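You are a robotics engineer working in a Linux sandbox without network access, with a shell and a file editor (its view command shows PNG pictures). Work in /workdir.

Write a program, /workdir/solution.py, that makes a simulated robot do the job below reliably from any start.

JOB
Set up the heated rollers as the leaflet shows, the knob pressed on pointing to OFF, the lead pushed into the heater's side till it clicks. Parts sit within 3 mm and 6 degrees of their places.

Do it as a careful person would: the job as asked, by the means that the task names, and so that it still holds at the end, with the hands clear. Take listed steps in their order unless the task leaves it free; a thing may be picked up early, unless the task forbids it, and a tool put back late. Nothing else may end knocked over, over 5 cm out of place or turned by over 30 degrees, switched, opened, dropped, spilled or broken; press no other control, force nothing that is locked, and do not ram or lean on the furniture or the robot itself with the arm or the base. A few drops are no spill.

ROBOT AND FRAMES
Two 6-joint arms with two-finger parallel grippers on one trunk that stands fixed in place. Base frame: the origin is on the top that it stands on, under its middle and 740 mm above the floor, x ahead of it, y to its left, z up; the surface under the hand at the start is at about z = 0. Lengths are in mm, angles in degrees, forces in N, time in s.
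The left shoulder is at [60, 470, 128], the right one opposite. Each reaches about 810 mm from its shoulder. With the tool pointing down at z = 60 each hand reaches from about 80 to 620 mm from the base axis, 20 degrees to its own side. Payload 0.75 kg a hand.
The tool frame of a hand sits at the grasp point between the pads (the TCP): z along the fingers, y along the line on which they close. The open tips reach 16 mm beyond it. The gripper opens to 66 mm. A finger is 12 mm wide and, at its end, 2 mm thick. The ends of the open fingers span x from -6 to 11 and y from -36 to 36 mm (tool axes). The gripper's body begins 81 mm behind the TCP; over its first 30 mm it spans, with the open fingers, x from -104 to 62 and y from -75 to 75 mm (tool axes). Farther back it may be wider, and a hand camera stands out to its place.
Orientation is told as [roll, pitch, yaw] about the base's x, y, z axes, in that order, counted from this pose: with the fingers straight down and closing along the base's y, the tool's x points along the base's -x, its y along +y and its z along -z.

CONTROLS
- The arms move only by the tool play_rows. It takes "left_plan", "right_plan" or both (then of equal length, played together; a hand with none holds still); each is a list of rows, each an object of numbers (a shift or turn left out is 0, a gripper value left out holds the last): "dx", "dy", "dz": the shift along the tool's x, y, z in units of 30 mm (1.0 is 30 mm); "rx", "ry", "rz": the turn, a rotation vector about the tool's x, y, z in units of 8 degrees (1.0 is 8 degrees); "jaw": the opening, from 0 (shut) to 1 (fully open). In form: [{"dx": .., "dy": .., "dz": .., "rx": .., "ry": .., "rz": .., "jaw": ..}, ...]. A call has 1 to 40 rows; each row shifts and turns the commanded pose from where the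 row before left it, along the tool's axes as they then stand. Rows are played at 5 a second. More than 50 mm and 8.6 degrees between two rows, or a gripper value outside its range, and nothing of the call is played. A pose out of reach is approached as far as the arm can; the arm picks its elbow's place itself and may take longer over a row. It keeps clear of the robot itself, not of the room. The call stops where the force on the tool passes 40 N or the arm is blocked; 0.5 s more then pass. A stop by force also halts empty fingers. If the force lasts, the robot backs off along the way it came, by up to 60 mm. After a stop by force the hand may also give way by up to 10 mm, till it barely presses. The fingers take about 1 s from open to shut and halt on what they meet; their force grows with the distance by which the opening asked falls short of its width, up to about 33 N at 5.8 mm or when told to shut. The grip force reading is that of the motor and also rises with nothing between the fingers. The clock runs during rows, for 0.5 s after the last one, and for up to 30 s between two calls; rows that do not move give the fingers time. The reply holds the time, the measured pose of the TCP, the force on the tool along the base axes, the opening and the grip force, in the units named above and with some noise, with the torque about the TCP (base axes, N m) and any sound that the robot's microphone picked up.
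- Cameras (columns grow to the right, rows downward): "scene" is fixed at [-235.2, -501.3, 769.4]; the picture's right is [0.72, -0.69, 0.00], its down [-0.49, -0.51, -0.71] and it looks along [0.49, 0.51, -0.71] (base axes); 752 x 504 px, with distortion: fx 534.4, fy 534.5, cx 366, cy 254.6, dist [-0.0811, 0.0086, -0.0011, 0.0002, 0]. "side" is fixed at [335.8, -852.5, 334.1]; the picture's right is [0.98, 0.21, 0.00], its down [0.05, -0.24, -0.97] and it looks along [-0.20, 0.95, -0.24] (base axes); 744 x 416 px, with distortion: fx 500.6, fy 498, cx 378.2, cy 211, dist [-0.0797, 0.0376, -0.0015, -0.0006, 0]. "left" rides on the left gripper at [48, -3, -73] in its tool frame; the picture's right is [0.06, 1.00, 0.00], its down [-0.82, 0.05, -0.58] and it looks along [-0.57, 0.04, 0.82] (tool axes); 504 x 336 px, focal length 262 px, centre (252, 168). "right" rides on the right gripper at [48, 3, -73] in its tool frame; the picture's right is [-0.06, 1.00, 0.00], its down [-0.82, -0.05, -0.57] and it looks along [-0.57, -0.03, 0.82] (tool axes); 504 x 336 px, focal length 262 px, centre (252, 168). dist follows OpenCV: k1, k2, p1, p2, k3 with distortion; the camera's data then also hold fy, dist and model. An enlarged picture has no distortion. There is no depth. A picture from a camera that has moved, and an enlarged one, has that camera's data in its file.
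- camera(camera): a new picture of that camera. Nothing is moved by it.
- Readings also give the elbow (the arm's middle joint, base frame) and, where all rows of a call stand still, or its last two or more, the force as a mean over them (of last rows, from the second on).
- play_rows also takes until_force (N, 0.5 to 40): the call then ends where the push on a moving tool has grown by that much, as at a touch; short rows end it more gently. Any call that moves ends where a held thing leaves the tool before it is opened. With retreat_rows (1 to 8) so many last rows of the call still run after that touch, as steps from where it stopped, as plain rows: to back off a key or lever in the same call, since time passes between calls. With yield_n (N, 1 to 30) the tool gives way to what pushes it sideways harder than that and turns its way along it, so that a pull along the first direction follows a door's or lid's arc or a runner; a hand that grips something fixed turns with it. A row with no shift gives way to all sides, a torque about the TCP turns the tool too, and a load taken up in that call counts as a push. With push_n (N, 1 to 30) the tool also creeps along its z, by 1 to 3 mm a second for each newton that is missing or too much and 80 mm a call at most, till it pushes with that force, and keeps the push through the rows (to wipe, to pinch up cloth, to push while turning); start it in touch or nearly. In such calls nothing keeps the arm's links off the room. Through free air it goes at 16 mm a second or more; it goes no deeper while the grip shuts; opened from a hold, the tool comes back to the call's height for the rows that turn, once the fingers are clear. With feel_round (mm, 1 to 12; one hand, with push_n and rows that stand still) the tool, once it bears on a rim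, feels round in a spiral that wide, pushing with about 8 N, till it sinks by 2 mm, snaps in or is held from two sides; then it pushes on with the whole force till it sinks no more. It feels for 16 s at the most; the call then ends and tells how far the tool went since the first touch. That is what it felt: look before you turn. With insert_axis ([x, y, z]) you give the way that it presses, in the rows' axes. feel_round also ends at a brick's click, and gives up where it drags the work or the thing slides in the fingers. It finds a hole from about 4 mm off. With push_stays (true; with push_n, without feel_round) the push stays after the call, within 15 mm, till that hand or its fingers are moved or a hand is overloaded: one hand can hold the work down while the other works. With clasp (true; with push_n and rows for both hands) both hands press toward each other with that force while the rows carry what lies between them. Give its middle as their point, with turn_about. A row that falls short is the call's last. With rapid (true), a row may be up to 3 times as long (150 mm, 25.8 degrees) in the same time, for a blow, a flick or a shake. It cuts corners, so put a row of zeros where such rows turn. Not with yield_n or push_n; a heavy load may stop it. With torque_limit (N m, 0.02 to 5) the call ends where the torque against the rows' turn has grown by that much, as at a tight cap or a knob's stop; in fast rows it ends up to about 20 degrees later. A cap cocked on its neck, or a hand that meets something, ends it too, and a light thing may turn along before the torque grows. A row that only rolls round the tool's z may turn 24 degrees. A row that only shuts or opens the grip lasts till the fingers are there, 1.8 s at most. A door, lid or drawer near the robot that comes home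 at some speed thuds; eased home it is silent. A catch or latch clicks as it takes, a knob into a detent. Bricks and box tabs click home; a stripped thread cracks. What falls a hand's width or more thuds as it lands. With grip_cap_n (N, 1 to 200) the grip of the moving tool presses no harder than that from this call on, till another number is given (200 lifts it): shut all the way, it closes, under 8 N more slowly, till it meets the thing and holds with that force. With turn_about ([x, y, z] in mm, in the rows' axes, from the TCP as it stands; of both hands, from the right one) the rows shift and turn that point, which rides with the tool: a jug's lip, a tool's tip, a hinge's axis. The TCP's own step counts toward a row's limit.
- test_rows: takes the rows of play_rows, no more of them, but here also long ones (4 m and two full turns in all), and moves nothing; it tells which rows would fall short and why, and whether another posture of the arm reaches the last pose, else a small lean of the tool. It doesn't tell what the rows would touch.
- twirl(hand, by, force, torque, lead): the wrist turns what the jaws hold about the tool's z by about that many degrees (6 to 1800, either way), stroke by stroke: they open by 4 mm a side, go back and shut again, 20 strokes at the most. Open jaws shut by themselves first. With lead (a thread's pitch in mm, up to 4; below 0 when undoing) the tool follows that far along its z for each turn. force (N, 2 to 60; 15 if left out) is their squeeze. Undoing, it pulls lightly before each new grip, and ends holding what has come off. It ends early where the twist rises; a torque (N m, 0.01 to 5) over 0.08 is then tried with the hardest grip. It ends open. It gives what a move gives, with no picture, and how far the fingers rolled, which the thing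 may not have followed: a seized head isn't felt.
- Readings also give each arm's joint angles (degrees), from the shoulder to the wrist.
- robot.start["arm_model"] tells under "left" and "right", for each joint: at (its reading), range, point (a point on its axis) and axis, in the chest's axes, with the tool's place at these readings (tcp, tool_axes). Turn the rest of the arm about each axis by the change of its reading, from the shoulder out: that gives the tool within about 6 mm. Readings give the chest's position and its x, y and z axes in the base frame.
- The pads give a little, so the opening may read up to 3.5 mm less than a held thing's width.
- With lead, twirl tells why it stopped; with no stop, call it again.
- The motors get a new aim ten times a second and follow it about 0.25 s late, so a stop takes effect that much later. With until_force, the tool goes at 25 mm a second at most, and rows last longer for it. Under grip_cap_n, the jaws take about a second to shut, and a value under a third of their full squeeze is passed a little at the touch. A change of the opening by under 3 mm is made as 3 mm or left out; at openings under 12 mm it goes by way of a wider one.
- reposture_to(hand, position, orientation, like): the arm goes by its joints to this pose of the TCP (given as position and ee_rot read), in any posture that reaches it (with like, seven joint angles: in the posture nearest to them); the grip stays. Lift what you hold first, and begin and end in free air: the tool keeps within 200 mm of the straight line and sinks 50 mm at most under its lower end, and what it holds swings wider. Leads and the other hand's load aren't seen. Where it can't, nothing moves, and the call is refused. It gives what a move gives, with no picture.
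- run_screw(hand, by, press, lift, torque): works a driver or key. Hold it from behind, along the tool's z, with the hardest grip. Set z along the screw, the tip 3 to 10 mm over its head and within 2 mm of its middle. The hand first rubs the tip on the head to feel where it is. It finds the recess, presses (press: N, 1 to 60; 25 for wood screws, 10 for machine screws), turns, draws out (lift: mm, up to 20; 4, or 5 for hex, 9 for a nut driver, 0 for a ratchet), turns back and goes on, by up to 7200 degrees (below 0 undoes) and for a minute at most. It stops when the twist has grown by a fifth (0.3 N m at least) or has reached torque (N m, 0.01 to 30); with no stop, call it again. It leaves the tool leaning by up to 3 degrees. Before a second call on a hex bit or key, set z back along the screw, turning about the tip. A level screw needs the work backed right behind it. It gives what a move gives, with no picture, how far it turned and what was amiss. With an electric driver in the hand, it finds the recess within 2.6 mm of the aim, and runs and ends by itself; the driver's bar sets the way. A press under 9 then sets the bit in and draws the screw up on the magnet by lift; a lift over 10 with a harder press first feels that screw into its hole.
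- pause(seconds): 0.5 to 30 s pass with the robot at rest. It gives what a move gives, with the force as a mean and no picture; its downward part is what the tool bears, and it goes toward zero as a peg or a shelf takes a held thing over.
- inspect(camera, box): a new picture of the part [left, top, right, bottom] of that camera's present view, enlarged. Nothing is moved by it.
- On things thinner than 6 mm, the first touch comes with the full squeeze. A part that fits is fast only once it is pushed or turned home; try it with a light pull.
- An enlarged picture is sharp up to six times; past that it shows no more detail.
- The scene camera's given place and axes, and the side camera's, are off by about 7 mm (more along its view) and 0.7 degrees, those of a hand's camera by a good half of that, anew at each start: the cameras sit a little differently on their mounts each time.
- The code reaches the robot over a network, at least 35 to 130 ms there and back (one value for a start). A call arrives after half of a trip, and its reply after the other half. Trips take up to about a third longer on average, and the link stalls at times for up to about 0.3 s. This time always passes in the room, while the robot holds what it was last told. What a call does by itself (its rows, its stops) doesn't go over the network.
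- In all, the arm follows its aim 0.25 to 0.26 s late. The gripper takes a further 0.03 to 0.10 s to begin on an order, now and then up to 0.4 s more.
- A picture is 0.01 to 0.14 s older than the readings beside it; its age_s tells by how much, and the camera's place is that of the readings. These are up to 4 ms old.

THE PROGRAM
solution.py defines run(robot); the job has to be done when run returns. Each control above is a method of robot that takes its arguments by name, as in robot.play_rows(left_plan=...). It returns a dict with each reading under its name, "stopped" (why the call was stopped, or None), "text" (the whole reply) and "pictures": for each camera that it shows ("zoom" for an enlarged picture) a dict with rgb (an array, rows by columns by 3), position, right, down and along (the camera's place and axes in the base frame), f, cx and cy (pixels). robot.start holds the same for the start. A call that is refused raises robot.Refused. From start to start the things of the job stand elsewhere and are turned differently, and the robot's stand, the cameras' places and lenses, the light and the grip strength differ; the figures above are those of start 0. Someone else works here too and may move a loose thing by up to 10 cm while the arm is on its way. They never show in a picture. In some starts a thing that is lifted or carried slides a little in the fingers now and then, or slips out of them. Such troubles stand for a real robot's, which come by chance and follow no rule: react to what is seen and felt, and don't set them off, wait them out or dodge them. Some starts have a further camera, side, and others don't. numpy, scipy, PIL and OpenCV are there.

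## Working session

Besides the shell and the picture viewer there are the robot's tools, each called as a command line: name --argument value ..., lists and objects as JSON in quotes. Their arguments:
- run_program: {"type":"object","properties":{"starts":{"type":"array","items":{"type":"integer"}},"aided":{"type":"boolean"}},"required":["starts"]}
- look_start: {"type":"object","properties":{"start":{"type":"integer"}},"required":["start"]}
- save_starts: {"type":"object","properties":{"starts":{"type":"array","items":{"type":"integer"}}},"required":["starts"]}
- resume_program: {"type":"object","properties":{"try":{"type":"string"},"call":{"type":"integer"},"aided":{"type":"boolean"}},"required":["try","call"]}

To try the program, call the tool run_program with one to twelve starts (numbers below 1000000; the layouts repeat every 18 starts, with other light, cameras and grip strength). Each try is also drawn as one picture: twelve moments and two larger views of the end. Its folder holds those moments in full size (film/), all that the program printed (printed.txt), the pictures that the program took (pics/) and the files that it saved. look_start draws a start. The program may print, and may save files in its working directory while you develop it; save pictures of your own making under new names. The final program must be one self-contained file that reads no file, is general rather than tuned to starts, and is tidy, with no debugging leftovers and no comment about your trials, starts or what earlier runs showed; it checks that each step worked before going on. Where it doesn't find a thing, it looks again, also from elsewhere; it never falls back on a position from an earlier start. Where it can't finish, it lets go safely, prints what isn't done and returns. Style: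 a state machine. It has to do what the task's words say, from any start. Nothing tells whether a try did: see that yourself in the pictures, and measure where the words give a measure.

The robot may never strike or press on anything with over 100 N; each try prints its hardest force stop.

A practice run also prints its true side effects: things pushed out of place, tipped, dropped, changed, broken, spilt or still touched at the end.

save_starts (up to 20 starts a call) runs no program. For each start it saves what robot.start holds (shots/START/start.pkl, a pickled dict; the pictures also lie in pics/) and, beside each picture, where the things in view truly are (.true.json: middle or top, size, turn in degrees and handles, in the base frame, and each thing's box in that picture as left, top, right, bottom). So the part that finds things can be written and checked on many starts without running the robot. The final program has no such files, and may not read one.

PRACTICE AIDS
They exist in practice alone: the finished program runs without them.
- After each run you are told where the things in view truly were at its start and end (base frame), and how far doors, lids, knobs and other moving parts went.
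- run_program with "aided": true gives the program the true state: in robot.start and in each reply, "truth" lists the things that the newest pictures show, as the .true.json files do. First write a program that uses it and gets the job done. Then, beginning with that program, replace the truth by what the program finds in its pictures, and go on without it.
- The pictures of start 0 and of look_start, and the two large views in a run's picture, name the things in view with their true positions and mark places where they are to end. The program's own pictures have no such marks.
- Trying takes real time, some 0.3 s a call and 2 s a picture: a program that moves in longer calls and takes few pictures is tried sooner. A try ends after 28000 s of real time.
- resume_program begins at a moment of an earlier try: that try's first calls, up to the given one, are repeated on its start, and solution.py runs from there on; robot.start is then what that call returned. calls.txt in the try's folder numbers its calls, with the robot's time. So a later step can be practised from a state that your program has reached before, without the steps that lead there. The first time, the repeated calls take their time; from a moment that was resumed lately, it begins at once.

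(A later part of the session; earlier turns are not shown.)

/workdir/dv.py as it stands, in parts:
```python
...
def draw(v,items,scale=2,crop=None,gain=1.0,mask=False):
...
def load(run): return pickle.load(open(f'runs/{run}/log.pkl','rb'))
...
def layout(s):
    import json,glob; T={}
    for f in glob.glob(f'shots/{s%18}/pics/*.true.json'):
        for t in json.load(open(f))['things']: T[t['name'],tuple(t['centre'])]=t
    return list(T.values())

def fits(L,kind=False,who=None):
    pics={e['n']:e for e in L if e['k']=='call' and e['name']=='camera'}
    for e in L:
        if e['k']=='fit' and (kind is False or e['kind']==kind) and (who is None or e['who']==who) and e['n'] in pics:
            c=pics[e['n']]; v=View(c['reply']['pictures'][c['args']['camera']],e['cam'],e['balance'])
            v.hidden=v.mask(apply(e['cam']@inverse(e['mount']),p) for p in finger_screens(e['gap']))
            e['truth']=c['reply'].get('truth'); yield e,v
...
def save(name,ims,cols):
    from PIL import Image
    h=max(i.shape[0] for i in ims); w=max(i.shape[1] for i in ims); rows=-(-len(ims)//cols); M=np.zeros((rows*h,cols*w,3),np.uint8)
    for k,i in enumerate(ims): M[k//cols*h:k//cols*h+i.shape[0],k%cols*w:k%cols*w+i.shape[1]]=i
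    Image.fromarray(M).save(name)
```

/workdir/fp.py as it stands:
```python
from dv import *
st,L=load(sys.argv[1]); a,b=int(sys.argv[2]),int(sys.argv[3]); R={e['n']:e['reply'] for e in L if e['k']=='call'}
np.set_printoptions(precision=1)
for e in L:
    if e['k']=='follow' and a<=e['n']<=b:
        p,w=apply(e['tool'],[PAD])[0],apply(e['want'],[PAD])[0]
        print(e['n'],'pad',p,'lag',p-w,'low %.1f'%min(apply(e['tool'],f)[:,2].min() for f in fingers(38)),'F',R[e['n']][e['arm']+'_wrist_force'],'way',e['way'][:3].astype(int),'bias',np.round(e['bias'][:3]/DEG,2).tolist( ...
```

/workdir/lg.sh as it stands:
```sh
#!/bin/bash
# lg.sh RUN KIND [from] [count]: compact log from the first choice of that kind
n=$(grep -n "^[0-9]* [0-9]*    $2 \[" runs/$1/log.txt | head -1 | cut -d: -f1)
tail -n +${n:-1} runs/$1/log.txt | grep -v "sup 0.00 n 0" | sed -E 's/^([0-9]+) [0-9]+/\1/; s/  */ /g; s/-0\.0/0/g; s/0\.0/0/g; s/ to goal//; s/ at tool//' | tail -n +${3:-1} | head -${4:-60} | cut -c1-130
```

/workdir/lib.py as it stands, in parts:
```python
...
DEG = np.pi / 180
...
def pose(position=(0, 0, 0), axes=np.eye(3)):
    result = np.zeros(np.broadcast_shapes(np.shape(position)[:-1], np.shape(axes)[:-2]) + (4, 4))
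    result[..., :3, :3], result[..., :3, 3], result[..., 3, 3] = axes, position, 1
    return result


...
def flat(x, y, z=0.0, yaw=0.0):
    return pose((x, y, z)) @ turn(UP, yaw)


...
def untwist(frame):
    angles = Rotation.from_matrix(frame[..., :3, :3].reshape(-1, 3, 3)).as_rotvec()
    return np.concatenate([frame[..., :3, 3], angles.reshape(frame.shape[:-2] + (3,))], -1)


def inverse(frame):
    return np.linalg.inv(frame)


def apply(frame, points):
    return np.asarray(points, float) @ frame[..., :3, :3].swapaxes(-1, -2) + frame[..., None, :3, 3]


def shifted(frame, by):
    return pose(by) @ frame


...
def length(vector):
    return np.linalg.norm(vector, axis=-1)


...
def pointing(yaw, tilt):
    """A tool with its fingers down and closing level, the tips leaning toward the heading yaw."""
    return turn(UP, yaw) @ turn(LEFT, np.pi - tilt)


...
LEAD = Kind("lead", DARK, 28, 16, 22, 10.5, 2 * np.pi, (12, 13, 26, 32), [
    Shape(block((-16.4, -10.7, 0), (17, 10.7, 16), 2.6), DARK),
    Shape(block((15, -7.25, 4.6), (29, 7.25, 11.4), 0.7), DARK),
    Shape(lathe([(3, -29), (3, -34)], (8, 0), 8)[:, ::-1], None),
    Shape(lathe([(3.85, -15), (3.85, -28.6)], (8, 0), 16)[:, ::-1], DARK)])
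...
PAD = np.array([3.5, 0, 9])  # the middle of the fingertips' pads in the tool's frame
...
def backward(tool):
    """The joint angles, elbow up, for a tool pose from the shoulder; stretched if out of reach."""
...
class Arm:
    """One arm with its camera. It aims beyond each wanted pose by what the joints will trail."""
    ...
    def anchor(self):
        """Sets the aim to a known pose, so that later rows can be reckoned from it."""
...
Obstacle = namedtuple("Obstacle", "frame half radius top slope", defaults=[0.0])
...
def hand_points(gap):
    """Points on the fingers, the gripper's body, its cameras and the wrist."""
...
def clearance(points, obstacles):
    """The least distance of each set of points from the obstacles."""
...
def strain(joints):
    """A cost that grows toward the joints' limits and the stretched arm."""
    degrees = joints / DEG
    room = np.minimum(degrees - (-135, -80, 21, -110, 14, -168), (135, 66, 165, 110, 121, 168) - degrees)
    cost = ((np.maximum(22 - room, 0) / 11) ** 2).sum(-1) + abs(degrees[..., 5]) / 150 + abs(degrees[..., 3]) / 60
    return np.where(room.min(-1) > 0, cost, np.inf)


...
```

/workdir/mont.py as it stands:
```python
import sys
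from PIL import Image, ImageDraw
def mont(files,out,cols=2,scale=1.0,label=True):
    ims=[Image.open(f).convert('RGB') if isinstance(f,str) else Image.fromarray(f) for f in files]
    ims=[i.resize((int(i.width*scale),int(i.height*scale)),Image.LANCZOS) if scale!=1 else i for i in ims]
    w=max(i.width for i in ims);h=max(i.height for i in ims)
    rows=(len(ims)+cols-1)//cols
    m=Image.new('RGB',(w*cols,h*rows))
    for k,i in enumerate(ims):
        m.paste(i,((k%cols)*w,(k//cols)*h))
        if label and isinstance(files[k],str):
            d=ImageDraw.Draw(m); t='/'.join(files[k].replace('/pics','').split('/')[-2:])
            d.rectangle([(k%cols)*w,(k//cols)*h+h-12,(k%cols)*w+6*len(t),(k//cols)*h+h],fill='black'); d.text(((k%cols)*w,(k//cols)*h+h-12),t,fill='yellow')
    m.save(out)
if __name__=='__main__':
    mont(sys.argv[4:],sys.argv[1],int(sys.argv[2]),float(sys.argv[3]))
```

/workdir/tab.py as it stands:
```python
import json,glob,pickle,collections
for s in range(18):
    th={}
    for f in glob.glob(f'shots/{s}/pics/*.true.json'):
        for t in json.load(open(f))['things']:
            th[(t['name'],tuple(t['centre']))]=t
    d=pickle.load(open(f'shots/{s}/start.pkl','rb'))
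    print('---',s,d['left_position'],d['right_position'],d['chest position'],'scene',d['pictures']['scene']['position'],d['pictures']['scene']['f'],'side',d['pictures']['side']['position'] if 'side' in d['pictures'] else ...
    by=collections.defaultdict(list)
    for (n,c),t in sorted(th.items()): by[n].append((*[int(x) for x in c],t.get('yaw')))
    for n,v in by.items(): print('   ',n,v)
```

```bash
cd /workdir && ./lg.sh 015_start23 lead 1 40; grep -m3 -o "out of reach.*" runs/015_start23/log.txt | cut -c1-500; grep -c "out of reach" runs/01[45]_*/log.txt | grep -v ":0"; python fp.py 015_start23 367 380
```

```text
367 lead [-123.7 -294.5 0] seat 0 right cost 7.5 tilt 22 q [62.3 1.2 132.2 17.7 25.2 -46.1]
367 APPROACH
371 sight_heater sup 0.98 n 40 [-0.8 0.1 -0.7 -0.1 0.2 0]
371 sight_parts lead sup 0.98 seen 1.00 [0.3 0.8 0 0 0 0.4] T-me [0.2 0 0] tilt 90 yaw -0
372 HEARD ["right hand out of reach, approached as far as the arm can: row 8 (row 8: the arm would meet the robot's body; short by
373 sight_heater sup 0.83 n 39 [-0.2 1.1 -1.0 -0.2 0.1 -0.1]
373 sight_parts lead sup 0.95 seen 1.00 [-0.4 -0.1 0 0 0 -0.3] T-me [0.6 0.1 0] tilt 90 yaw -0
373 GRIP
375 HEARD ["right hand out of reach, approached as far as the arm can: row 3 (row 3: the arm would meet the robot's body; short by
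376 HEARD ["right hand out of reach, approached as far as the arm can: row 10 (row 10: the arm would meet the robot's body; short 
382 gap 0 26.0
382 SETBACK Setback('the fingers closed to 0 mm at the lead')
382 RECOVER
388 sight_heater sup 0.96 n 26 [-0.1 0.7 0.5 0.2 0.1 -0.1]
388 sight_parts lead sup 1.00 seen 0.86 [0.6 1.6 0 0 0 0] T-me [0 -1.5 0] tilt 90 yaw -0
388 SEARCH
388 CHOOSE
388 lead [-123.2 -292.3 0] seat 0 right cost 7.3 tilt 22 q [62.3 1.2 132.2 17.7 25.2 -46.3]
388 APPROACH
391 sight_heater sup 0.95 n 39 [-0.3 0.8 0.4 0.2 0.1 -0.1]
391 sight_parts lead sup 0.98 seen 1.00 [0.1 -1.2 0 0 0 0.2] T-me [0 -0.3 0] tilt 90 yaw -0
392 HEARD ["right hand out of reach, approached as far as the arm can: row 9 (row 9: the arm would meet the robot's body; short by
393 sight_heater sup 0.83 n 39 [-0.3 1.1 -0.9 -0.2 0.1 -0.1]
393 sight_parts lead sup 0.89 seen 1.00 [-0.7 -0.3 0 0 0 -0.2] T-me [0.7 0 0] tilt 90 yaw -0
393 GRIP
395 HEARD ["right hand out of reach, approached as far as the arm can: row 4 (row 4: the arm would meet the robot's body; short by
396 HEARD ["right hand out of reach, approached as far as the arm can: row 6 (row 6: the arm would meet the robot's body; short by
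402 gap 0 25.9
402 SETBACK Setback('the fingers closed to 0 mm at the lead')
402 RECOVER
408 sight_heater sup 0.93 n 25 [-0.3 0.8 0.5 0.1 0.1 -0.1]
408 sight_parts lead sup 1.00 seen 0.77 [0.2 1.6 0 0 0 0] T-me [0.5 -1.5 0] tilt 90 yaw -0
408 SEARCH
408 CHOOSE
408 lead [-123.7 -292.2 0] seat 0 right cost 7.3 tilt 22 q [62.3 1.2 132.2 17.7 25.2 -46.3]
408 APPROACH
411 sight_heater sup 0.98 n 40 [-0.5 0.9 0.4 0.1 0.1 -0.1]
411 sight_parts lead sup 0.98 seen 1.00 [0.3 -1.3 0 0 0 0.1] T-me [0.2 -0.2 0] tilt 90 yaw -0
412 HEARD ["right hand out of reach, approached as far as the arm can: row 9 (row 9: the arm would meet the robot's body; short by
413 sight_heater sup 0.83 n 39 [-0.4 1.1 -0.8 -0.2 0.1 -0.1]
out of reach, approached as far as the arm can: row 8 (row 8: the arm would meet the robot's body; short by 4.0 mm and 0.0 degrees)"] None
out of reach, approached as far as the arm can: row 3 (row 3: the arm would meet the robot's body; short by 3.0 mm and 0.0 degrees)"] None
out of reach, approached as far as the arm can: row 10 (row 10: the arm would meet the robot's body; short by 3.0 mm and 0.0 degrees)"] None
runs/015_start23/log.txt:22
368 pad [ -5.1 480.2 252.2] lag [1.  0.2 0.5] low 245.3 F [5.1, -0.5, 2.6] way [ 1 -1  1] bias [-0.07, -0.01, -0.27]
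369 pad [-104.  -359.2  174.5] lag [ 0.3 -1.  -0.8] low 166.4 F [3.6, 0.4, 1.5] way [ 1 -1  1] bias [0.0, -0.21, 0.07]
372 pad [-117.3 -316.1   62.2] lag [  2.4 -10.4  20.6] low 54.2 F [0.3, -1.2, 3.5] way [1 1 1] bias [0.0, 0.0, 0.0]
375 pad [-125.6 -310.9   48.5] lag [ -2.4 -14.9  32.4] low 40.0 F [1.2, -1.1, 3.1] way [1 1 1] bias [1.5, 1.5, 1.02]
376 pad [-130.5 -313.5   52.7] lag [ -6.7 -19.6  42.2] low 44.0 F [0.4, -0.9, 3.4] way [1 1 1] bias [1.5, 1.5, 1.5]
377 pad [-130.4 -313.5   53.2] lag [ -6.5 -19.7  42.7] low 44.6 F [0.1, -1.1, 3.2] way [1 1 1] bias [1.5, 1.5, 1.5]
378 pad [-129.  -312.8   53.3] lag [ -5.1 -19.   42.8] low 44.7 F [-0.7, -0.8, 2.5] way [1 1 1] bias [1.5, 1.5, 1.5]
379 pad [-130.9 -313.2   52.7] lag [ -7.1 -19.3  42.2] low 44.0 F [0.8, -0.1, 2.0] way [1 1 1] bias [1.5, 1.5, 1.5]
380 pad [-129.4 -314.    52.9] lag [ -5.6 -20.1  42.4] low 44.3 F [-0.8, -0.8, 3.1] way [1 1 1] bias [1.5, 1.5, 1.5]
```

```bash
cd /workdir && cat > y1.py <<'E'
from dv import *
import glob
st,L=load('015_start23')
for e in L:
    if e['k']=='follow' and 369<=e['n']<=380: print(e['n'],e['q']/DEG,e['path'][-1]/DEG)
for d in sorted(glob.glob('runs/01[45]_start*')):
    st,L=load(d[5:]); Q=np.array([e['q'] for e in L if e['k']=='follow'])/DEG
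    lead=[t for t in layout(int(d.split('start')[1])) if t['name']=='lead connector']
    print(d[9:],Q[np.argmax(Q[:,2])],lead and (lead[0]['centre'],lead[0]['yaw']))
print(st['arm_model']['right']['range'])
E
python y1.py; grep "^[0-9]* [0-9]*    lead \[" runs/015_start23/log.txt; python tab.py | head -30
```

```text
369 [   6.24  -39.96  135.16   17.79   86.15 -103.17] [   6.15  -40.19  135.2    18.15   86.16 -103.16]
372 [ 23.66 -31.87 153.47  21.84  55.36 -98.45] [ 27.29 -27.63 155.75  24.43  48.24 -99.05]
375 [ 25.86 -29.61 155.49  23.42  52.1  -98.99] [  31.14  -21.71  158.35   28.52   39.29 -101.14]
376 [ 25.27 -31.06 155.47  23.11  54.42 -99.64] [  31.96  -20.19  158.77   29.78   37.35 -102.01]
377 [ 25.54 -31.22 155.38  22.82  54.43 -99.14] [  31.96  -20.19  158.77   29.78   37.35 -102.01]
378 [ 25.25 -30.73 155.15  23.12  54.42 -99.95] [  31.96  -20.19  158.77   29.78   37.35 -102.01]
379 [ 25.74 -31.   155.36  22.84  54.41 -99.12] [  31.96  -20.19  158.77   29.78   37.35 -102.01]
380 [ 25.18 -30.84 155.22  22.85  54.54 -99.86] [  31.96  -20.19  158.77   29.78   37.35 -102.01]
start0 [ 22.85 -13.71 141.44   6.49  35.75  -2.53] ([232.0, -252.0, 8.0], 9.0)
start1 [ 91.65 -11.62 141.82   0.31  27.72   6.54] ([51.0, -146.0, 8.0], 1.0)
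start12 [-56.44  -1.58 134.74  -3.85  48.4  -68.93] ([278.0, -74.0, 8.0], -3.0)
start13 [ 57.69 -11.23 138.38  -0.8   46.67   3.12] ([175.0, -114.0, 8.0], -11.0)
start2 [ 66.83 -20.19 147.52  -0.79  37.76  -7.38] ([253.0, -99.0, 8.0], 0.0)
start3 [-58.03  -6.21 141.08  -4.19  43.82  72.85] ([298.0, -93.0, 8.0], -5.0)
start6 [-66.32 -16.09 151.03   8.84  45.21 -86.21] ([189.0, -120.0, 8.0], -1.0)
start7 [  33.35   -7.08  139.04   21.24   68.34 -144.6 ] ([247.0, -156.0, 8.0], -6.0)
start9 [-27.13 -20.11 135.59  -0.91  56.21 -10.91] ([244.0, -146.0, 8.0], 14.0)
start18 [ 34.56  -6.62 145.26  40.17  34.42 -88.27] ([232.0, -252.0, 8.0], 9.0)
start22 [ 63.49  -6.13 145.1   21.86  19.2  -38.09] ([174.0, -184.0, 8.0], -7.0)
start23 [ 41.61 -24.16 158.29  17.09  39.17 -84.97] ([178.0, -318.0, 8.0], 17.0)
start26 [ 79.96 -12.21 149.53   7.96  28.38 -21.28] ([89.0, -218.0, 8.0], 5.0)
start28 [-82.55   4.96 127.02  -2.61  47.47 -11.89] ([213.0, -68.0, 8.0], 5.0)
start29 [-71.64  -5.89 140.69   2.92  44.8    6.99] ([231.0, -89.0, 8.0], 1.0)
start32 [ 74.78 -11.84 151.42  18.72  21.41 -36.09] ([103.0, -204.0, 8.0], 3.0)
start33 [-59.86  -0.84 134.42  -4.86  47.25  88.8 ] ([236.0, -140.0, 8.0], 0.0)
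start34 [-63.43 -12.05 147.47   5.19  45.14  -9.  ] ([243.0, -132.0, 8.0], -1.0)
start35 [ 77.31  -5.94 130.83  21.12  33.79 -48.32] ([85.0, -81.0, 8.0], 14.0)
[[-175.0, 175.0], [-104.0, 70.0], [0.0, 0.0], [2.0, 178.0], [-175.0, 175.0], [-105.0, 126.0], [-175.0, 175.0]]
367 544    lead [-123.7 -294.5 0.0] seat 0 right cost 7.5 tilt 22 q [62.3 1.2 132.2 17.7 25.2 -46.1]
388 589    lead [-123.2 -292.3 0.0] seat 0 right cost 7.3 tilt 22 q [62.3 1.2 132.2 17.7 25.2 -46.3]
408 624    lead [-123.7 -292.2 0.0] seat 0 right cost 7.3 tilt 22 q [62.3 1.2 132.2 17.7 25.2 -46.3]
428 646    lead [-123.5 -293.6 0.0] seat 0 right cost 7.3 tilt 22 q [62.3 1.2 132.2 17.8 25.2 -46.3]
448 684    lead [-122.8 -293.6 0.0] seat 0 right cost 7.3 tilt 22 q [62.3 1.2 132.1 17.8 25.2 -46.3]
474 718    lead [-134.4 -296.5 0.0] seat 0 right cost 8.8 tilt 15 q [64.5 3.6 127.1 7.2 32.8 -34.9]
511 768    lead [-94.7 -119.0 16.0] seat 0 right cost 8.8 tilt 15 q [64.4 3.7 127.1 7.5 32.7 -35.3]
--- 0 [343.3, 80.7, 229.6] [324.8, -262.1, 281.5] [-0.0, -0.1, 128.1] scene [-235.2 -501.3  769.4] 534.4 side [ 335.8 -852.5  334.1] 261.7 261.7 [60.0, 470.0, 0.0] [60.0, -470.0, 0.0]
    clear cover [(314, 233, 53, -98.0)]
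    heat knob [(134, 179, 9, 162.0)]
    heater lead [(411, -396, 3, None)]
    large heated roller [(297, -241, 31, 76.0), (315, -348, 31, 55.0), (442, -233, 31, -61.0)]
    lead connector [(232, -252, 8, 9.0)]
    medium heated roller [(83, -237, 31, 108.0), (273, -180, 31, -72.0)]
    pin cup [(365, -208, 25, -98.0)]
    roller heater [(353, -30, 46, -90.0)]
    roller leaflet [(632, -10, 133, -90.0)]
    small heated roller [(177, -142, 31, -103.0), (352, -272, 31, 88.0), (467, -165, 31, -106.0)]
    wide-tooth comb [(334, -492, 19, -90.0)]
--- 1 [339.2, 94.4, 230.3] [355.9, -217.7, 231.2] [-0.0, 0.0, 127.9] scene [-233.   581.   780.5] 588.0 side [  50.3 -815.7  372.3] 261.7 261.7 [60.0, 470.0, 0.0] [60.0, -470.0, 0.0]
    clear cover [(284, 333, 53, 168.0)]
    heat knob [(91, -6, 9, -14.0)]
    heater lead [(210, -314, 3, None)]
    large heated roller [(131, -71, 31, -153.0), (142, -181, 31, 0.0), (261, -243, 31, 100.0)]
    lead connector [(51, -146, 8, 1.0)]
    mains plug [(475, -294, 21, -89.0)]
    medium heated roller [(80, -246, 31, 74.0), (389, -230, 31, 91.0)]
    pin cup [(435, -132, 25, -63.0)]
    roller heater [(303, 20, 46, -90.0)]
    roller leaflet [(582, 40, 133, -90.0)]
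    small heated roller [(334, -170, 31, -86.0), (343, -329, 31, 71.0), (353, -128, 31, 90.0)]
--- 2 [309.5, 170.2, 231.0] [327.2, -131.6, 230.7] [-0.1, 0.2, 128.0] scene [ 439.9  289.5 1042.5] 559.9 side [-267.7 -489.6  525.8] 261.7 261.7 [60.0, 470.0, 0.0] [60.0, -470.0, 0.0]
    clear cover [(303, 383, 53, -10.0)]
    heat knob [(170, 188, 9, -132.0)]
    heater lead [(400, -257, 4, None)]
    large heated roller [(254, -192, 31, 97.0), (423, -114, 31, 96.0), (435, -260, 31, 98.0)]
    lead connector [(253, -99, 8, 0.0)]
```

```bash
cd /workdir && cat lib.py > solution.py && cat >> solution.py <<'E'

def run(robot):
    import pickle
    rng=np.random.default_rng(0); out=[]
    arm=Arm(robot,'right'); arm.anchor()
    now=arm.aim
    for k in range(900):
        if k<600:
            r,a=rng.uniform(130,240),rng.uniform(-10,100)*DEG
            p=np.array([r*np.cos(a),r*np.sin(a),rng.choice([10.5,45])-128])
        else:
            r,a=rng.uniform(70,190),rng.uniform(-90,40)*DEG
            p=np.array([r*np.cos(a)-60,r*np.sin(a)+470,rng.choice([10.5,45,160])-128]); a=np.arctan2(p[1],p[0])
        yaw=a+rng.uniform(-150,150)*DEG; tilt=rng.choice([0,8,15,22,28])*DEG
        T=pose(p)@pointing(yaw,tilt)@pose(-PAD); q=backward(T)
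        if not np.isfinite(strain(q)): continue
        s=untwist(inverse(now)@T); row=dict(zip(("dx","dy","dz","rx","ry","rz"),np.r_[s[:3]/30,s[3:]/8/DEG].tolist()))
        try: t=robot.test_rows(right_plan=[row])['text']
        except robot.Refused as e: t='REF '+str(e)
        out.append((T,q,t))
    pickle.dump(out,open('tests.pkl','wb')); print(len(out))
E
```

```text
(no output)
```

run_program --starts '[5]'

```text
start 5: the program ran to its end; ended at 32 s after 862 calls; force stops 0; side effects: none; picture: runs/016_start5/film.png
truly, at the start (base frame, mm): large heated roller middle [358.0, -187.0, 31.0], turned 141.0 degrees; large heated roller middle [435.0, -177.0, 31.0], turned -98.0 degrees; large heated roller middle [310.0, -277.0, 31.0], turned 98.0 degrees; medium heated roller middle [430.0, -264.0, 31.0], turned 83.0 degrees; medium heated roller middle [116.0, -284.0, 31.0], turned 155.0 degrees; small heated roller middle [138.0, -213.0, 31.0], turned -145.0 degrees; small heated roller middle [222.0, -205.0, 31.0], turned 18.0 degrees; small heated roller middle [274.0, -216.0, 31.0], turned 24.0 degrees; pin cup middle [124.0, -83.0, 25.0], turned -73.0 degrees; clear cover middle [306.0, 219.0, 53.0], turned -92.0 degrees; heat knob middle [124.0, 7.0, 9.0], turned 38.0 degrees; lead connector middle [178.0, -318.0, 8.0], turned 17.0 degrees; roller heater middle [303.0, -30.0, 46.0], turned -90.0 degrees; roller leaflet middle [582.0, -10.0, 133.0], turned -90.0 degrees; heater lead middle [364.0, -411.0, 3.0]; wide-tooth comb middle [284.0, -492.0, 19.0], turned -90.0 degrees
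truly, at the end (base frame, mm): large heated roller middle [358.0, -187.0, 31.0], turned 141.0 degrees; large heated roller middle [435.0, -177.0, 31.0], turned -98.0 degrees; large heated roller middle [310.0, -277.0, 31.0], turned 98.0 degrees; medium heated roller middle [430.0, -264.0, 31.0], turned 83.0 degrees; medium heated roller middle [116.0, -284.0, 31.0], turned 155.0 degrees; small heated roller middle [138.0, -213.0, 31.0], turned -145.0 degrees; small heated roller middle [222.0, -205.0, 31.0], turned 18.0 degrees; small heated roller middle [274.0, -216.0, 31.0], turned 24.0 degrees; pin cup middle [124.0, -83.0, 25.0], turned -73.0 degrees; clear cover middle [306.0, 219.0, 53.0], turned -92.0 degrees; heat knob middle [124.0, 7.0, 9.0], turned 38.0 degrees; lead connector middle [178.0, -318.0, 8.0], turned 17.0 degrees; roller heater middle [303.0, -30.0, 46.0], turned -90.0 degrees; roller leaflet middle [582.0, -10.0, 133.0], turned -90.0 degrees; heater lead middle [364.0, -411.0, 3.0]; wide-tooth comb middle [284.0, -492.0, 19.0], turned -90.0 degrees
861
```

```bash
cd /workdir; cat > y1.py <<'E'
from dv import *
import re,collections
D=pickle.load(open('runs/016_start5/tests.pkl','rb'))
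C=collections.Counter(re.sub(r'-?[\d.]+','#',t)[:260] for T,q,t in D)
for k,v in C.most_common(12): print(v,k)
E
python y1.py
```

```text
562 every row is in reach
106 right hand would fall short: row # (row #: the arm would meet the robot's body; short by # mm and # degrees; no clear posture reaches the last pose from here; it does with the tool turned by [#, #, #] degrees about the base axes)
82 right hand would fall short: row # (row #: joint # at its end (# is at the shoulder); short by # mm and # degrees; another posture of the arm reaches the last pose)
81 right hand would fall short: row # (row #: the arm would meet the robot's body; short by # mm and # degrees; no clear posture reaches the last pose from here)
19 right hand would fall short: row # (row #: joint # at its end (# is at the shoulder); short by # mm and # degrees; no clear posture reaches the last pose from here; it does with the tool turned by [#, #, #] degrees about the base axes)
10 right hand would fall short: row # (row #: joint # at its end (# is at the shoulder); short by # mm and # degrees; no clear posture reaches the last pose from here)
1 right hand would fall short: row # (row #: the arm would meet the robot's body; short by # mm and # degrees; another posture of the arm reaches the last pose)
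```

```bash
cd /workdir && cat > y1.py <<'E'
from dv import *
import re,collections
D=pickle.load(open('runs/016_start5/tests.pkl','rb'))
D=[d for d in D if 'its end' not in d[2]]
T=np.array([d[0] for d in D]); Q=np.array([d[1] for d in D]); bad=np.array(['body' in d[2] for d in D])
T=shifted(T,(0,0,128)); P=apply(T,hand_points(66))
near=length(T[:,:2,3])<260
print(near.sum(),bad[near].sum(),(~near).sum(),bad[~near].sum())
for top in (100,130,180,230,300):
    c=clearance(P[near],[Obstacle(np.eye(4),(0,0),80,top)]); b=bad[near]
    print(top,'max clear of bad',np.sort(c[b])[-8:].round(0),'good below that',(c[~b]<c[b].max()).sum(),'min good',np.sort(c[~b])[:4].round(0))
c=clearance(P[near],[Obstacle(np.eye(4),(0,0),80,180)])
for i in np.argsort(-c*b)[:12]: print(c[i].round(),(Q[near][i]/DEG).round())
print('mast')
B=flat(-60,470)
c=clearance(P[~near],[Obstacle(B,(0,0),48,130),Obstacle(B@flat(-10,0),(0,0),38,900)]); b=bad[~near]
print(np.sort(c[b])[-12:].round(),np.sort(c[~b])[:12].round())
for i in np.argsort(-c*b)[:8]: print(c[i].round(),(T[~near][i,:3,3]-B[:3,3]).round(),(Q[~near][i]/DEG).round())
E
python y1.py
```

```text
515 161 235 27
100 max clear of bad [24. 25. 26. 27. 28. 29. 29. 34.] good below that 91 min good [-3.  0.  1.  5.]
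130 max clear of bad [23. 23. 24. 24. 24. 26. 27. 28.] good below that 63 min good [-18. -11.  -7.  -6.]
180 max clear of bad [21. 21. 21. 22. 22. 23. 23. 26.] good below that 60 min good [-23. -11.  -7.  -7.]
230 max clear of bad [21. 21. 21. 22. 22. 23. 23. 26.] good below that 66 min good [-23. -15. -11.  -9.]
300 max clear of bad [21. 21. 21. 22. 22. 23. 23. 26.] good below that 66 min good [-23. -18. -18. -11.]
26.0 [  38.  -19.  147.   10.   64. -146.]
23.0 [  48.  -11.  153.   34.   53. -134.]
23.0 [ 49. -12. 150. -14.  53. 139.]
22.0 [103. -13. 150. -13.  54. 142.]
22.0 [  14.  -16.  146.   14.   68. -149.]
21.0 [ 32. -25. 162. -18.  23.  34.]
21.0 [ 67. -10. 150. -15.  59. 153.]
21.0 [ 17. -18. 157. -34.  40. 102.]
19.0 [ 21. -25. 162. -14.  22.  27.]
19.0 [ 14. -19. 154.  11.  42. -74.]
18.0 [ 40.  -4. 146. -14.  64. 162.]
17.0 [ 26. -19. 154.   0.  45. -84.]
mast
[-24. -24. -23. -22. -22. -21. -20. -19. -19. -15.  -7.  -2.] [-35. -32. -30. -29. -29. -27. -26. -26. -24. -23. -23. -22.]
34.0 [  50. -126.  169.] [ 92.  -2. 103.  -0.  78. 139.]
-26.0 [103. -51.  54.] [ 84.  19.  98.   0.  63. -65.]
23.0 [143.  47.  54.] [82. 33. 76. -2. 64. 13.]
9.0 [105.  17.  55.] [ 78.  23.  95.  22.  50. -62.]
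15.0 [ 42. -96.  20.] [ 79.  11. 124.  42.  41. -98.]
70.0 [ 143. -101.   20.] [  64.   22.  107.   29.   65. -127.]
-30.0 [ 78. -74. 169.] [ 87.   8.  91.   0.  81. -58.]
14.0 [127.  42.  54.] [ 80.  33.  75.   7.  67. -57.]
```

```bash
cd /workdir && for r in runs/01[45]_start*; do r=${r#runs/}; echo "== $r $(./lg.sh $r lead 1 1 | grep -o 'tilt.*')"; ./lg.sh $r lead 1 2000 | awk '/ALIGN/{f=1} f' | awk '/RELEASE|RECOVER/{exit} {print}' | grep -E "fit_held|sight_heater|push|HEARD" | sed -E 's/^[0-9]+ //; s/ lag.*F/ F/; s/\] \[[^]]*\]$/]/; s/fit_held lead sup/H/; s/seen.*T-me/T/; s/tilt.*//; s/sight_heater sup/S/; s/HEARD.*/SNAP/; s/push //' | tr '\n' ' '; echo; done 2>&1 | cut -c1-560
```

```text
== 014_start0 
fit_held pin cup sup 0.99 T [0.3 0.2 0.4]  S 0.87 n 264 [-0.1 0.1 0.1 0.2 -0.1 0.1] S 0.87 n 259 [0 0.2 0 0 0 0] [-0.1 0.6 4.5] F [0.6 0.2 1.9]  [0 0.8 -0.4] F [0.1 -0.1 4.6]  
== 014_start1 tilt 22 q [63.1 7.6 122.7 19.5 31.1 -35.7]
H 0.58 T [-0.1 -0.3 -0.8]  S 0.82 n 69 [0.1 2.3 -1.3 0.2 0 0] S 0.81 n 67 [0.1 0 0 0 0 0] [0.5 -12.3 0.4] F [-5.5 -16.9 8.7]  [0.6 -12.1 0.4] F [-5.7 -17.3 8.8] [0.3 -9.2 1.0] F [-3.7 -11.4 2.5] [0.1 -6.4 0.7] F [-4.4 -17.3 0.9] SNAP [0 -2.2 0.9] F [-3.6 -15.4 -0.2] 
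== 014_start12 tilt 28 q [59.0 16.4 111.8 26.2 30.7 -48.9]
H 0.68 T [-0.4 -0.2 0.1]  S 0.84 n 70 [0.4 1.2 -0.5 0 0.1 0] S 0.84 n 69 [0.2 0 0 0 0 0] [-0.1 -9.8 0.2] F [-4.6 -9.1 2.5]  [0 -9.4 0.3] F [-5.0 -9.5 0.6] [-0.2 -7.1 0.5] F [-2.4 -9.6 -1.7] [0 -5.4 0.2] F [-6.7 -17.4 1.8] SNAP [0 -0.7 0.4] F [-3.5 -12.5 -0.8] 
== 014_start13 tilt 22 q [59.4 18.7 106.2 18.4 38.9 -47.0]
H 0.63 T [-0.7 0.9 -0.7]  S 0.79 n 58 [0.1 1.5 -1.0 0.2 0.1 -0.1] [1.0 -11.1 0.6] F [-6.7 -14.3 5.8]  [1.0 -11.0 0.5] F [-2.5 -9.7 9.4] [0.6 -10.7 0.4] F [-3.4 -13.1 8.1] 
== 014_start2 tilt 22 q [60.9 18.6 106.3 15.7 37.0 -44.9]
H 0.68 T [0.1 1.1 0.1]  S 0.80 n 59 [-0.1 0.2 -0.2 0 0.1 -0.1] [0.3 -11.2 0.3] F [-5.8 -13.4 4.3]  [-0.2 -9.4 0.3] F [-4.5 -8.9 2.5] [0.1 -6.9 0.5] F [-5.9 -12.7 0.8] [-0.2 -5.2 0.4] F [-6.3 -18.9 3.7] SNAP [0.2 -2.0 0.2] F [-3.9 -15.0 -1.5] 
== 014_start3 tilt 28 q [58.6 17.4 110.5 25.6 33.4 -51.4]
H 0.57 T [-0.9 -0.1 0.3]  S 0.79 n 46 [0.2 1.0 -0.9 0 0.1 -0.1] [0.1 -8.7 -0.4] F [-4.7 -11.8 3.5]  [0.3 -6.1 -0.2] F [-5.2 -12.0 5.0] [0.2 -4.6 -0.3] F [-7.6 -19.0 4.7] SNAP [0.3 -0.8 -0.4] F [-4.8 -14.1 1.2] 
== 014_start6 tilt 22 q [65.6 14.7 111.8 18.3 34.1 -35.4]
H 0.72 T [0.9 -0.1 0.6]  S 0.78 n 58 [-0.6 0.5 -0.6 0.2 0.2 -0.1] [-0.2 -9.8 -0.1] F [-3.0 -9.8 1.8]  [-0.2 -8.7 0] F [-2.9 -10.3 1.5] [-0.2 -5.8 -0.2] F [-3.2 -12.9 2.0] [0 -4.4 -0.1] F [-5.7 -20.9 3.0] SNAP [-0.3 -0.8 -0.1] F [-3.7 -13.2 -2.4] 
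== 014_start7 tilt 22 q [57.1 11.5 117.0 20.8 32.9 -47.3]
H 0.68 T [0.5 0 0.2]  S 0.76 n 44 [-0.3 1.4 -1.0 0 0.1 -0.1] [0.8 -10.8 -0.5] F [-6.0 -12.9 7.1]  [0.3 -10.2 -0.3] F [-5.6 -13.1 4.4] [-0.1 -6.5 -0.3] F [-4.5 -8.1 0.4] [0 -5.2 -0.3] F [-6.4 -16.0 0.9] [0.1 -4.3 -0.4] F [-6.6 -20.1 1.0] SNAP [0 -0.2 -0.2] F [-5.4 -14.8 -4.8] 
== 014_start9 tilt 28 q [56.9 16.7 111.0 31.5 32.4 -52.4]
H 0.62 T [0.7 -0.3 0.1]  S 0.78 n 46 [-0.4 1.1 -0.6 0.2 0.2 0] [0.4 -10.1 0.3] F [-7.4 -14.2 5.8]  [0.1 -8.8 0.7] F [-5.8 -11.3 1.4] [0 -5.7 0.6] F [-4.9 -12.5 2.9] [0.1 -4.8 0.6] F [-7.3 -19.9 2.3] [-0.2 -4.2 0.8] F [-9.1 -22.3 2.7] SNAP [0 -0.2 0.6] F [-5.4 -18.5 -1.3] 
== 015_start18 tilt 22 q [49.4 4.9 126.3 30.7 32.5 -57.0]
H 0.65 T [0.9 0.6 -0.2]  S 0.78 n 50 [-0.5 0.1 -0.6 0.3 0.2 -0.1] [-0.2 -10.4 -0.1] F [-6.6 -13.4 6.7]  [-0.1 -10.5 0] F [-7.6 -14.9 6.6] [-0.1 -7.1 0.2] F [-5.2 -9.6 0.2] [-0.2 -5.5 0.4] F [-7.0 -15.2 2.6] [-0.3 -5.1 0.5] F [-8.8 -19.3 1.9] [-1.2 -1.9 0.4] F [-4.0 -14.9 3.5] SNAP [-2.6 4.7 0.3] F [-7.3 -14.3 -4.1] 
== 015_start22 tilt 22 q [63.3 7.6 123.0 20.8 28.9 -42.3]
H 0.59 T [-0.1 1.7 0.5]  S 0.83 n 60 [-0.4 0.6 -0.8 0.2 0.3 -0.1] S 0.81 n 58 [-0.2 -0.2 0 0 0 0] [-0.4 -11.0 -0.6] F [-4.0 -12.8 4.3]  [-0.3 -11.0 -0.5] F [-6.9 -17.1 6.3] [-0.3 -11.0 -0.5] F [-7.6 -20.4 7.3] [-0.2 -6.5 -0.6] F [-3.0 -11.2 -1.0] [-0.3 -2.7 -0.5] F [-3.8 -14.1 0.5] SNAP [0 -1.0 -0.4] F [-7.4 -26.3 3.9] 
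== 015_start23 tilt 22 q [62.3 1.2 132.2 17.7 25.2 -46.1]
H 0.63 T [-0.1 1.5 -0.5]  S 0.80 n 68 [0.3 0.6 -1.1 0.2 0.1 -0.2] [0.1 -11.0 1.5] F [-1.4 -6.1 1.6]  [0.3 -9.8 1.3] F [-3.0 -6.5 2.2] [0.6 -8.3 1.6] F [-1.9 -7.7 -1.1] [1.1 -6.8 1.3] F [-4.9 -13.3 0.3] [1.0 -5.3 1.4] F [-6.0 -20.5 3.2] SNAP [1.2 -1.4 1.2] F [-5.6 -17.3 -3.8] 
== 015_start26 tilt 15 q [58.2 14.3 111.1 11.6 42.3 -38.7]
H 0.56 T [-0.2 1.2 0.2]  S 0.81 n 77 [-0.3 0.6 -1.0 0.2 0.1 -0.2] S 0.81 n 78 [0 -0.3 0 0 0 0] [-0.1 -10.9 0.5] F [-5.7 -11.4 4.3]  [-0.4 -9.1 0.5] F [-4.0 -9.4 3.9] [-0.4 -6.4 0.3] F [-4.7 -13.5 1.3] [-0.4 -5.3 0.5] F [-7.7 -18.5 2.2] SNAP [-0.6 -1.6 0.4] F [-4.5 -13.9 -0.7] 
== 015_start28 tilt 28 q [61.6 23.3 100 25.1 34.2 -46.4]
H 0.67 T [0.4 0.4 0.2]  S 0.79 n 48 [-0.9 0.5 -0.4 -0.1 0.2 -0.2] [-0.2 -9.9 0.5] F [-5.7 -13.3 4.0]  [0.1 -8.5 0.5] F [-5.3 -12.5 2.3] [0 -5.7 0.7] F [-3.6 -13.0 2.8] [0.1 -4.5 0.5] F [-6.5 -21.2 5.0] SNAP [-0.2 -0.4 0.5] F [-4.7 -17.4 1.7] 
== 015_start29 tilt 28 q [59.2 24.0 99.1 27.4 38.3 -45.6]
H 0.70 T [-0.2 1.2 -0.4]  S 0.80 n 43 [-0.2 0.2 -0.7 0 0.1 -0.1] [0.2 -11.1 0.5] F [-5.3 -14.2 4.1]  [0.3 -8.7 0.6] F [-3.5 -9.7 2.5] [-0.2 -6.1 0.5] F [-5.6 -13.5 3.8] [-0.1 -4.8 0.5] F [-8.3 -20.9 3.5] SNAP [-0.3 -1.8 0.5] F [-4.9 -14.8 -1.1] 
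== 015_start32 tilt 22 q [56.3 12.8 115.7 19.9 35.8 -49.7]
H 0.69 T [0 1.4 -1.3]  S 0.81 n 66 [0 0.8 -0.8 0.1 0.1 -0.1] S 0.81 n 66 [0.1 -0.3 0 0 0 0] [1.3 -13.3 -0.3] F [-7.8 -17.6 8.2]  [1.5 -13.3 -0.3] F [-3.1 -12.2 7.1] [1.6 -13.3 -0.4] F [-5.5 -17.4 9.8] [1.7 -13.3 -0.4] F [-5.8 -19.4 9.7] 
== 015_start33 tilt 22 q [59.9 19.2 105.4 15.7 39.7 -38.8]
H 0.77 T [0.4 0.2 0.3]  S 0.78 n 58 [-0.2 1.5 -1.0 0 0.2 -0.3] [0.1 -10.9 -0.1] F [-5.3 -10.7 4.7]  [0 -9.8 0] F [-5.5 -11.6 0.7] [0 -7.6 -0.1] F [-3.6 -10.9 -2.5] [0 -6.3 0] F [-5.7 -14.5 1.5] [-0.1 -5.2 -0.2] F [-6.6 -20.7 0.6] SNAP [0.2 -0.9 -0.3] F [-5.1 -15.0 -2.4] 
== 015_start34 tilt 22 q [61.0 18.4 106.4 16.9 35.5 -39.6]
H 0.70 T [0 1.0 -0.8]  S 0.79 n 59 [-0.2 0.6 -0.4 0.2 0.1 -0.1] [-0.1 -11.2 0.1] F [-4.7 -12.9 4.4]  [-0.1 -7.6 0.4] F [-2.9 -8.1 0.9] [-0.1 -6.3 0.3] F [-6.5 -15.8 2.0] [0 -5.4 0.5] F [-8.1 -20.5 4.1] SNAP [0 -0.7 0.4] F [-4.5 -17.0 3.1] 
== 015_start35 tilt 22 q [63.5 27.8 92.9 13.6 41.6 -42.6]
H 0.34 T [1.3 8.8 -6.3]  S 0.83 n 57 [0.1 1.5 -0.4 0 0.1 -0.2] S 0.81 n 56 [0.1 0.1 0 0 0 0] [-0.7 -12.3 -3.4] F [-5.7 -16.5 4.4]  [-0.9 -12.0 -3.0] F [0.1 -2.6 -9.9] [-3.1 -9.2 -2.5] F [-1.2 -3.5 -12.8] [-4.0 -7.5 -2.6] F [-4.8 -12.0 -1.5] [-3.9 -5.2 -2.5] F [-5.9 -19.1 2.2] [-4.2 -4.3 -2.4] F [-10.1 -24.8 0.6] [-8.2 1.8 -2.6] F [-6.7 -18.0 -0.3] [-14.3 10 -2.5] F [-5.6 -12.5 -9.9] 
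```

```bash
cd /workdir && cat > y1.py <<'E'
from dv import *
ims=[]
for run in ('015_start32','015_start26','015_start28','014_start1'):
    st,L=load(run); seen=set()
    for e,v in fits(L,'lead','fit_held'):
        if e['n'] in seen or len(seen)>=3: continue
        seen.add(e['n']); print(run,e['n'],round(e['out'][2],2))
        ims.append(draw(v,[(LEAD.model,e['out'][0])],3,(160,90,340,260)))
save('v/a.png',ims,3)
E
python y1.py
```

```text
015_start32 369 0.89
015_start32 371 0.63
015_start32 373 0.69
015_start26 380 0.78
015_start26 382 0.69
015_start26 384 0.56
015_start28 366 0.88
015_start28 368 0.74
015_start28 370 0.67
014_start1 358 0.83
014_start1 360 0.66
014_start1 362 0.58
```

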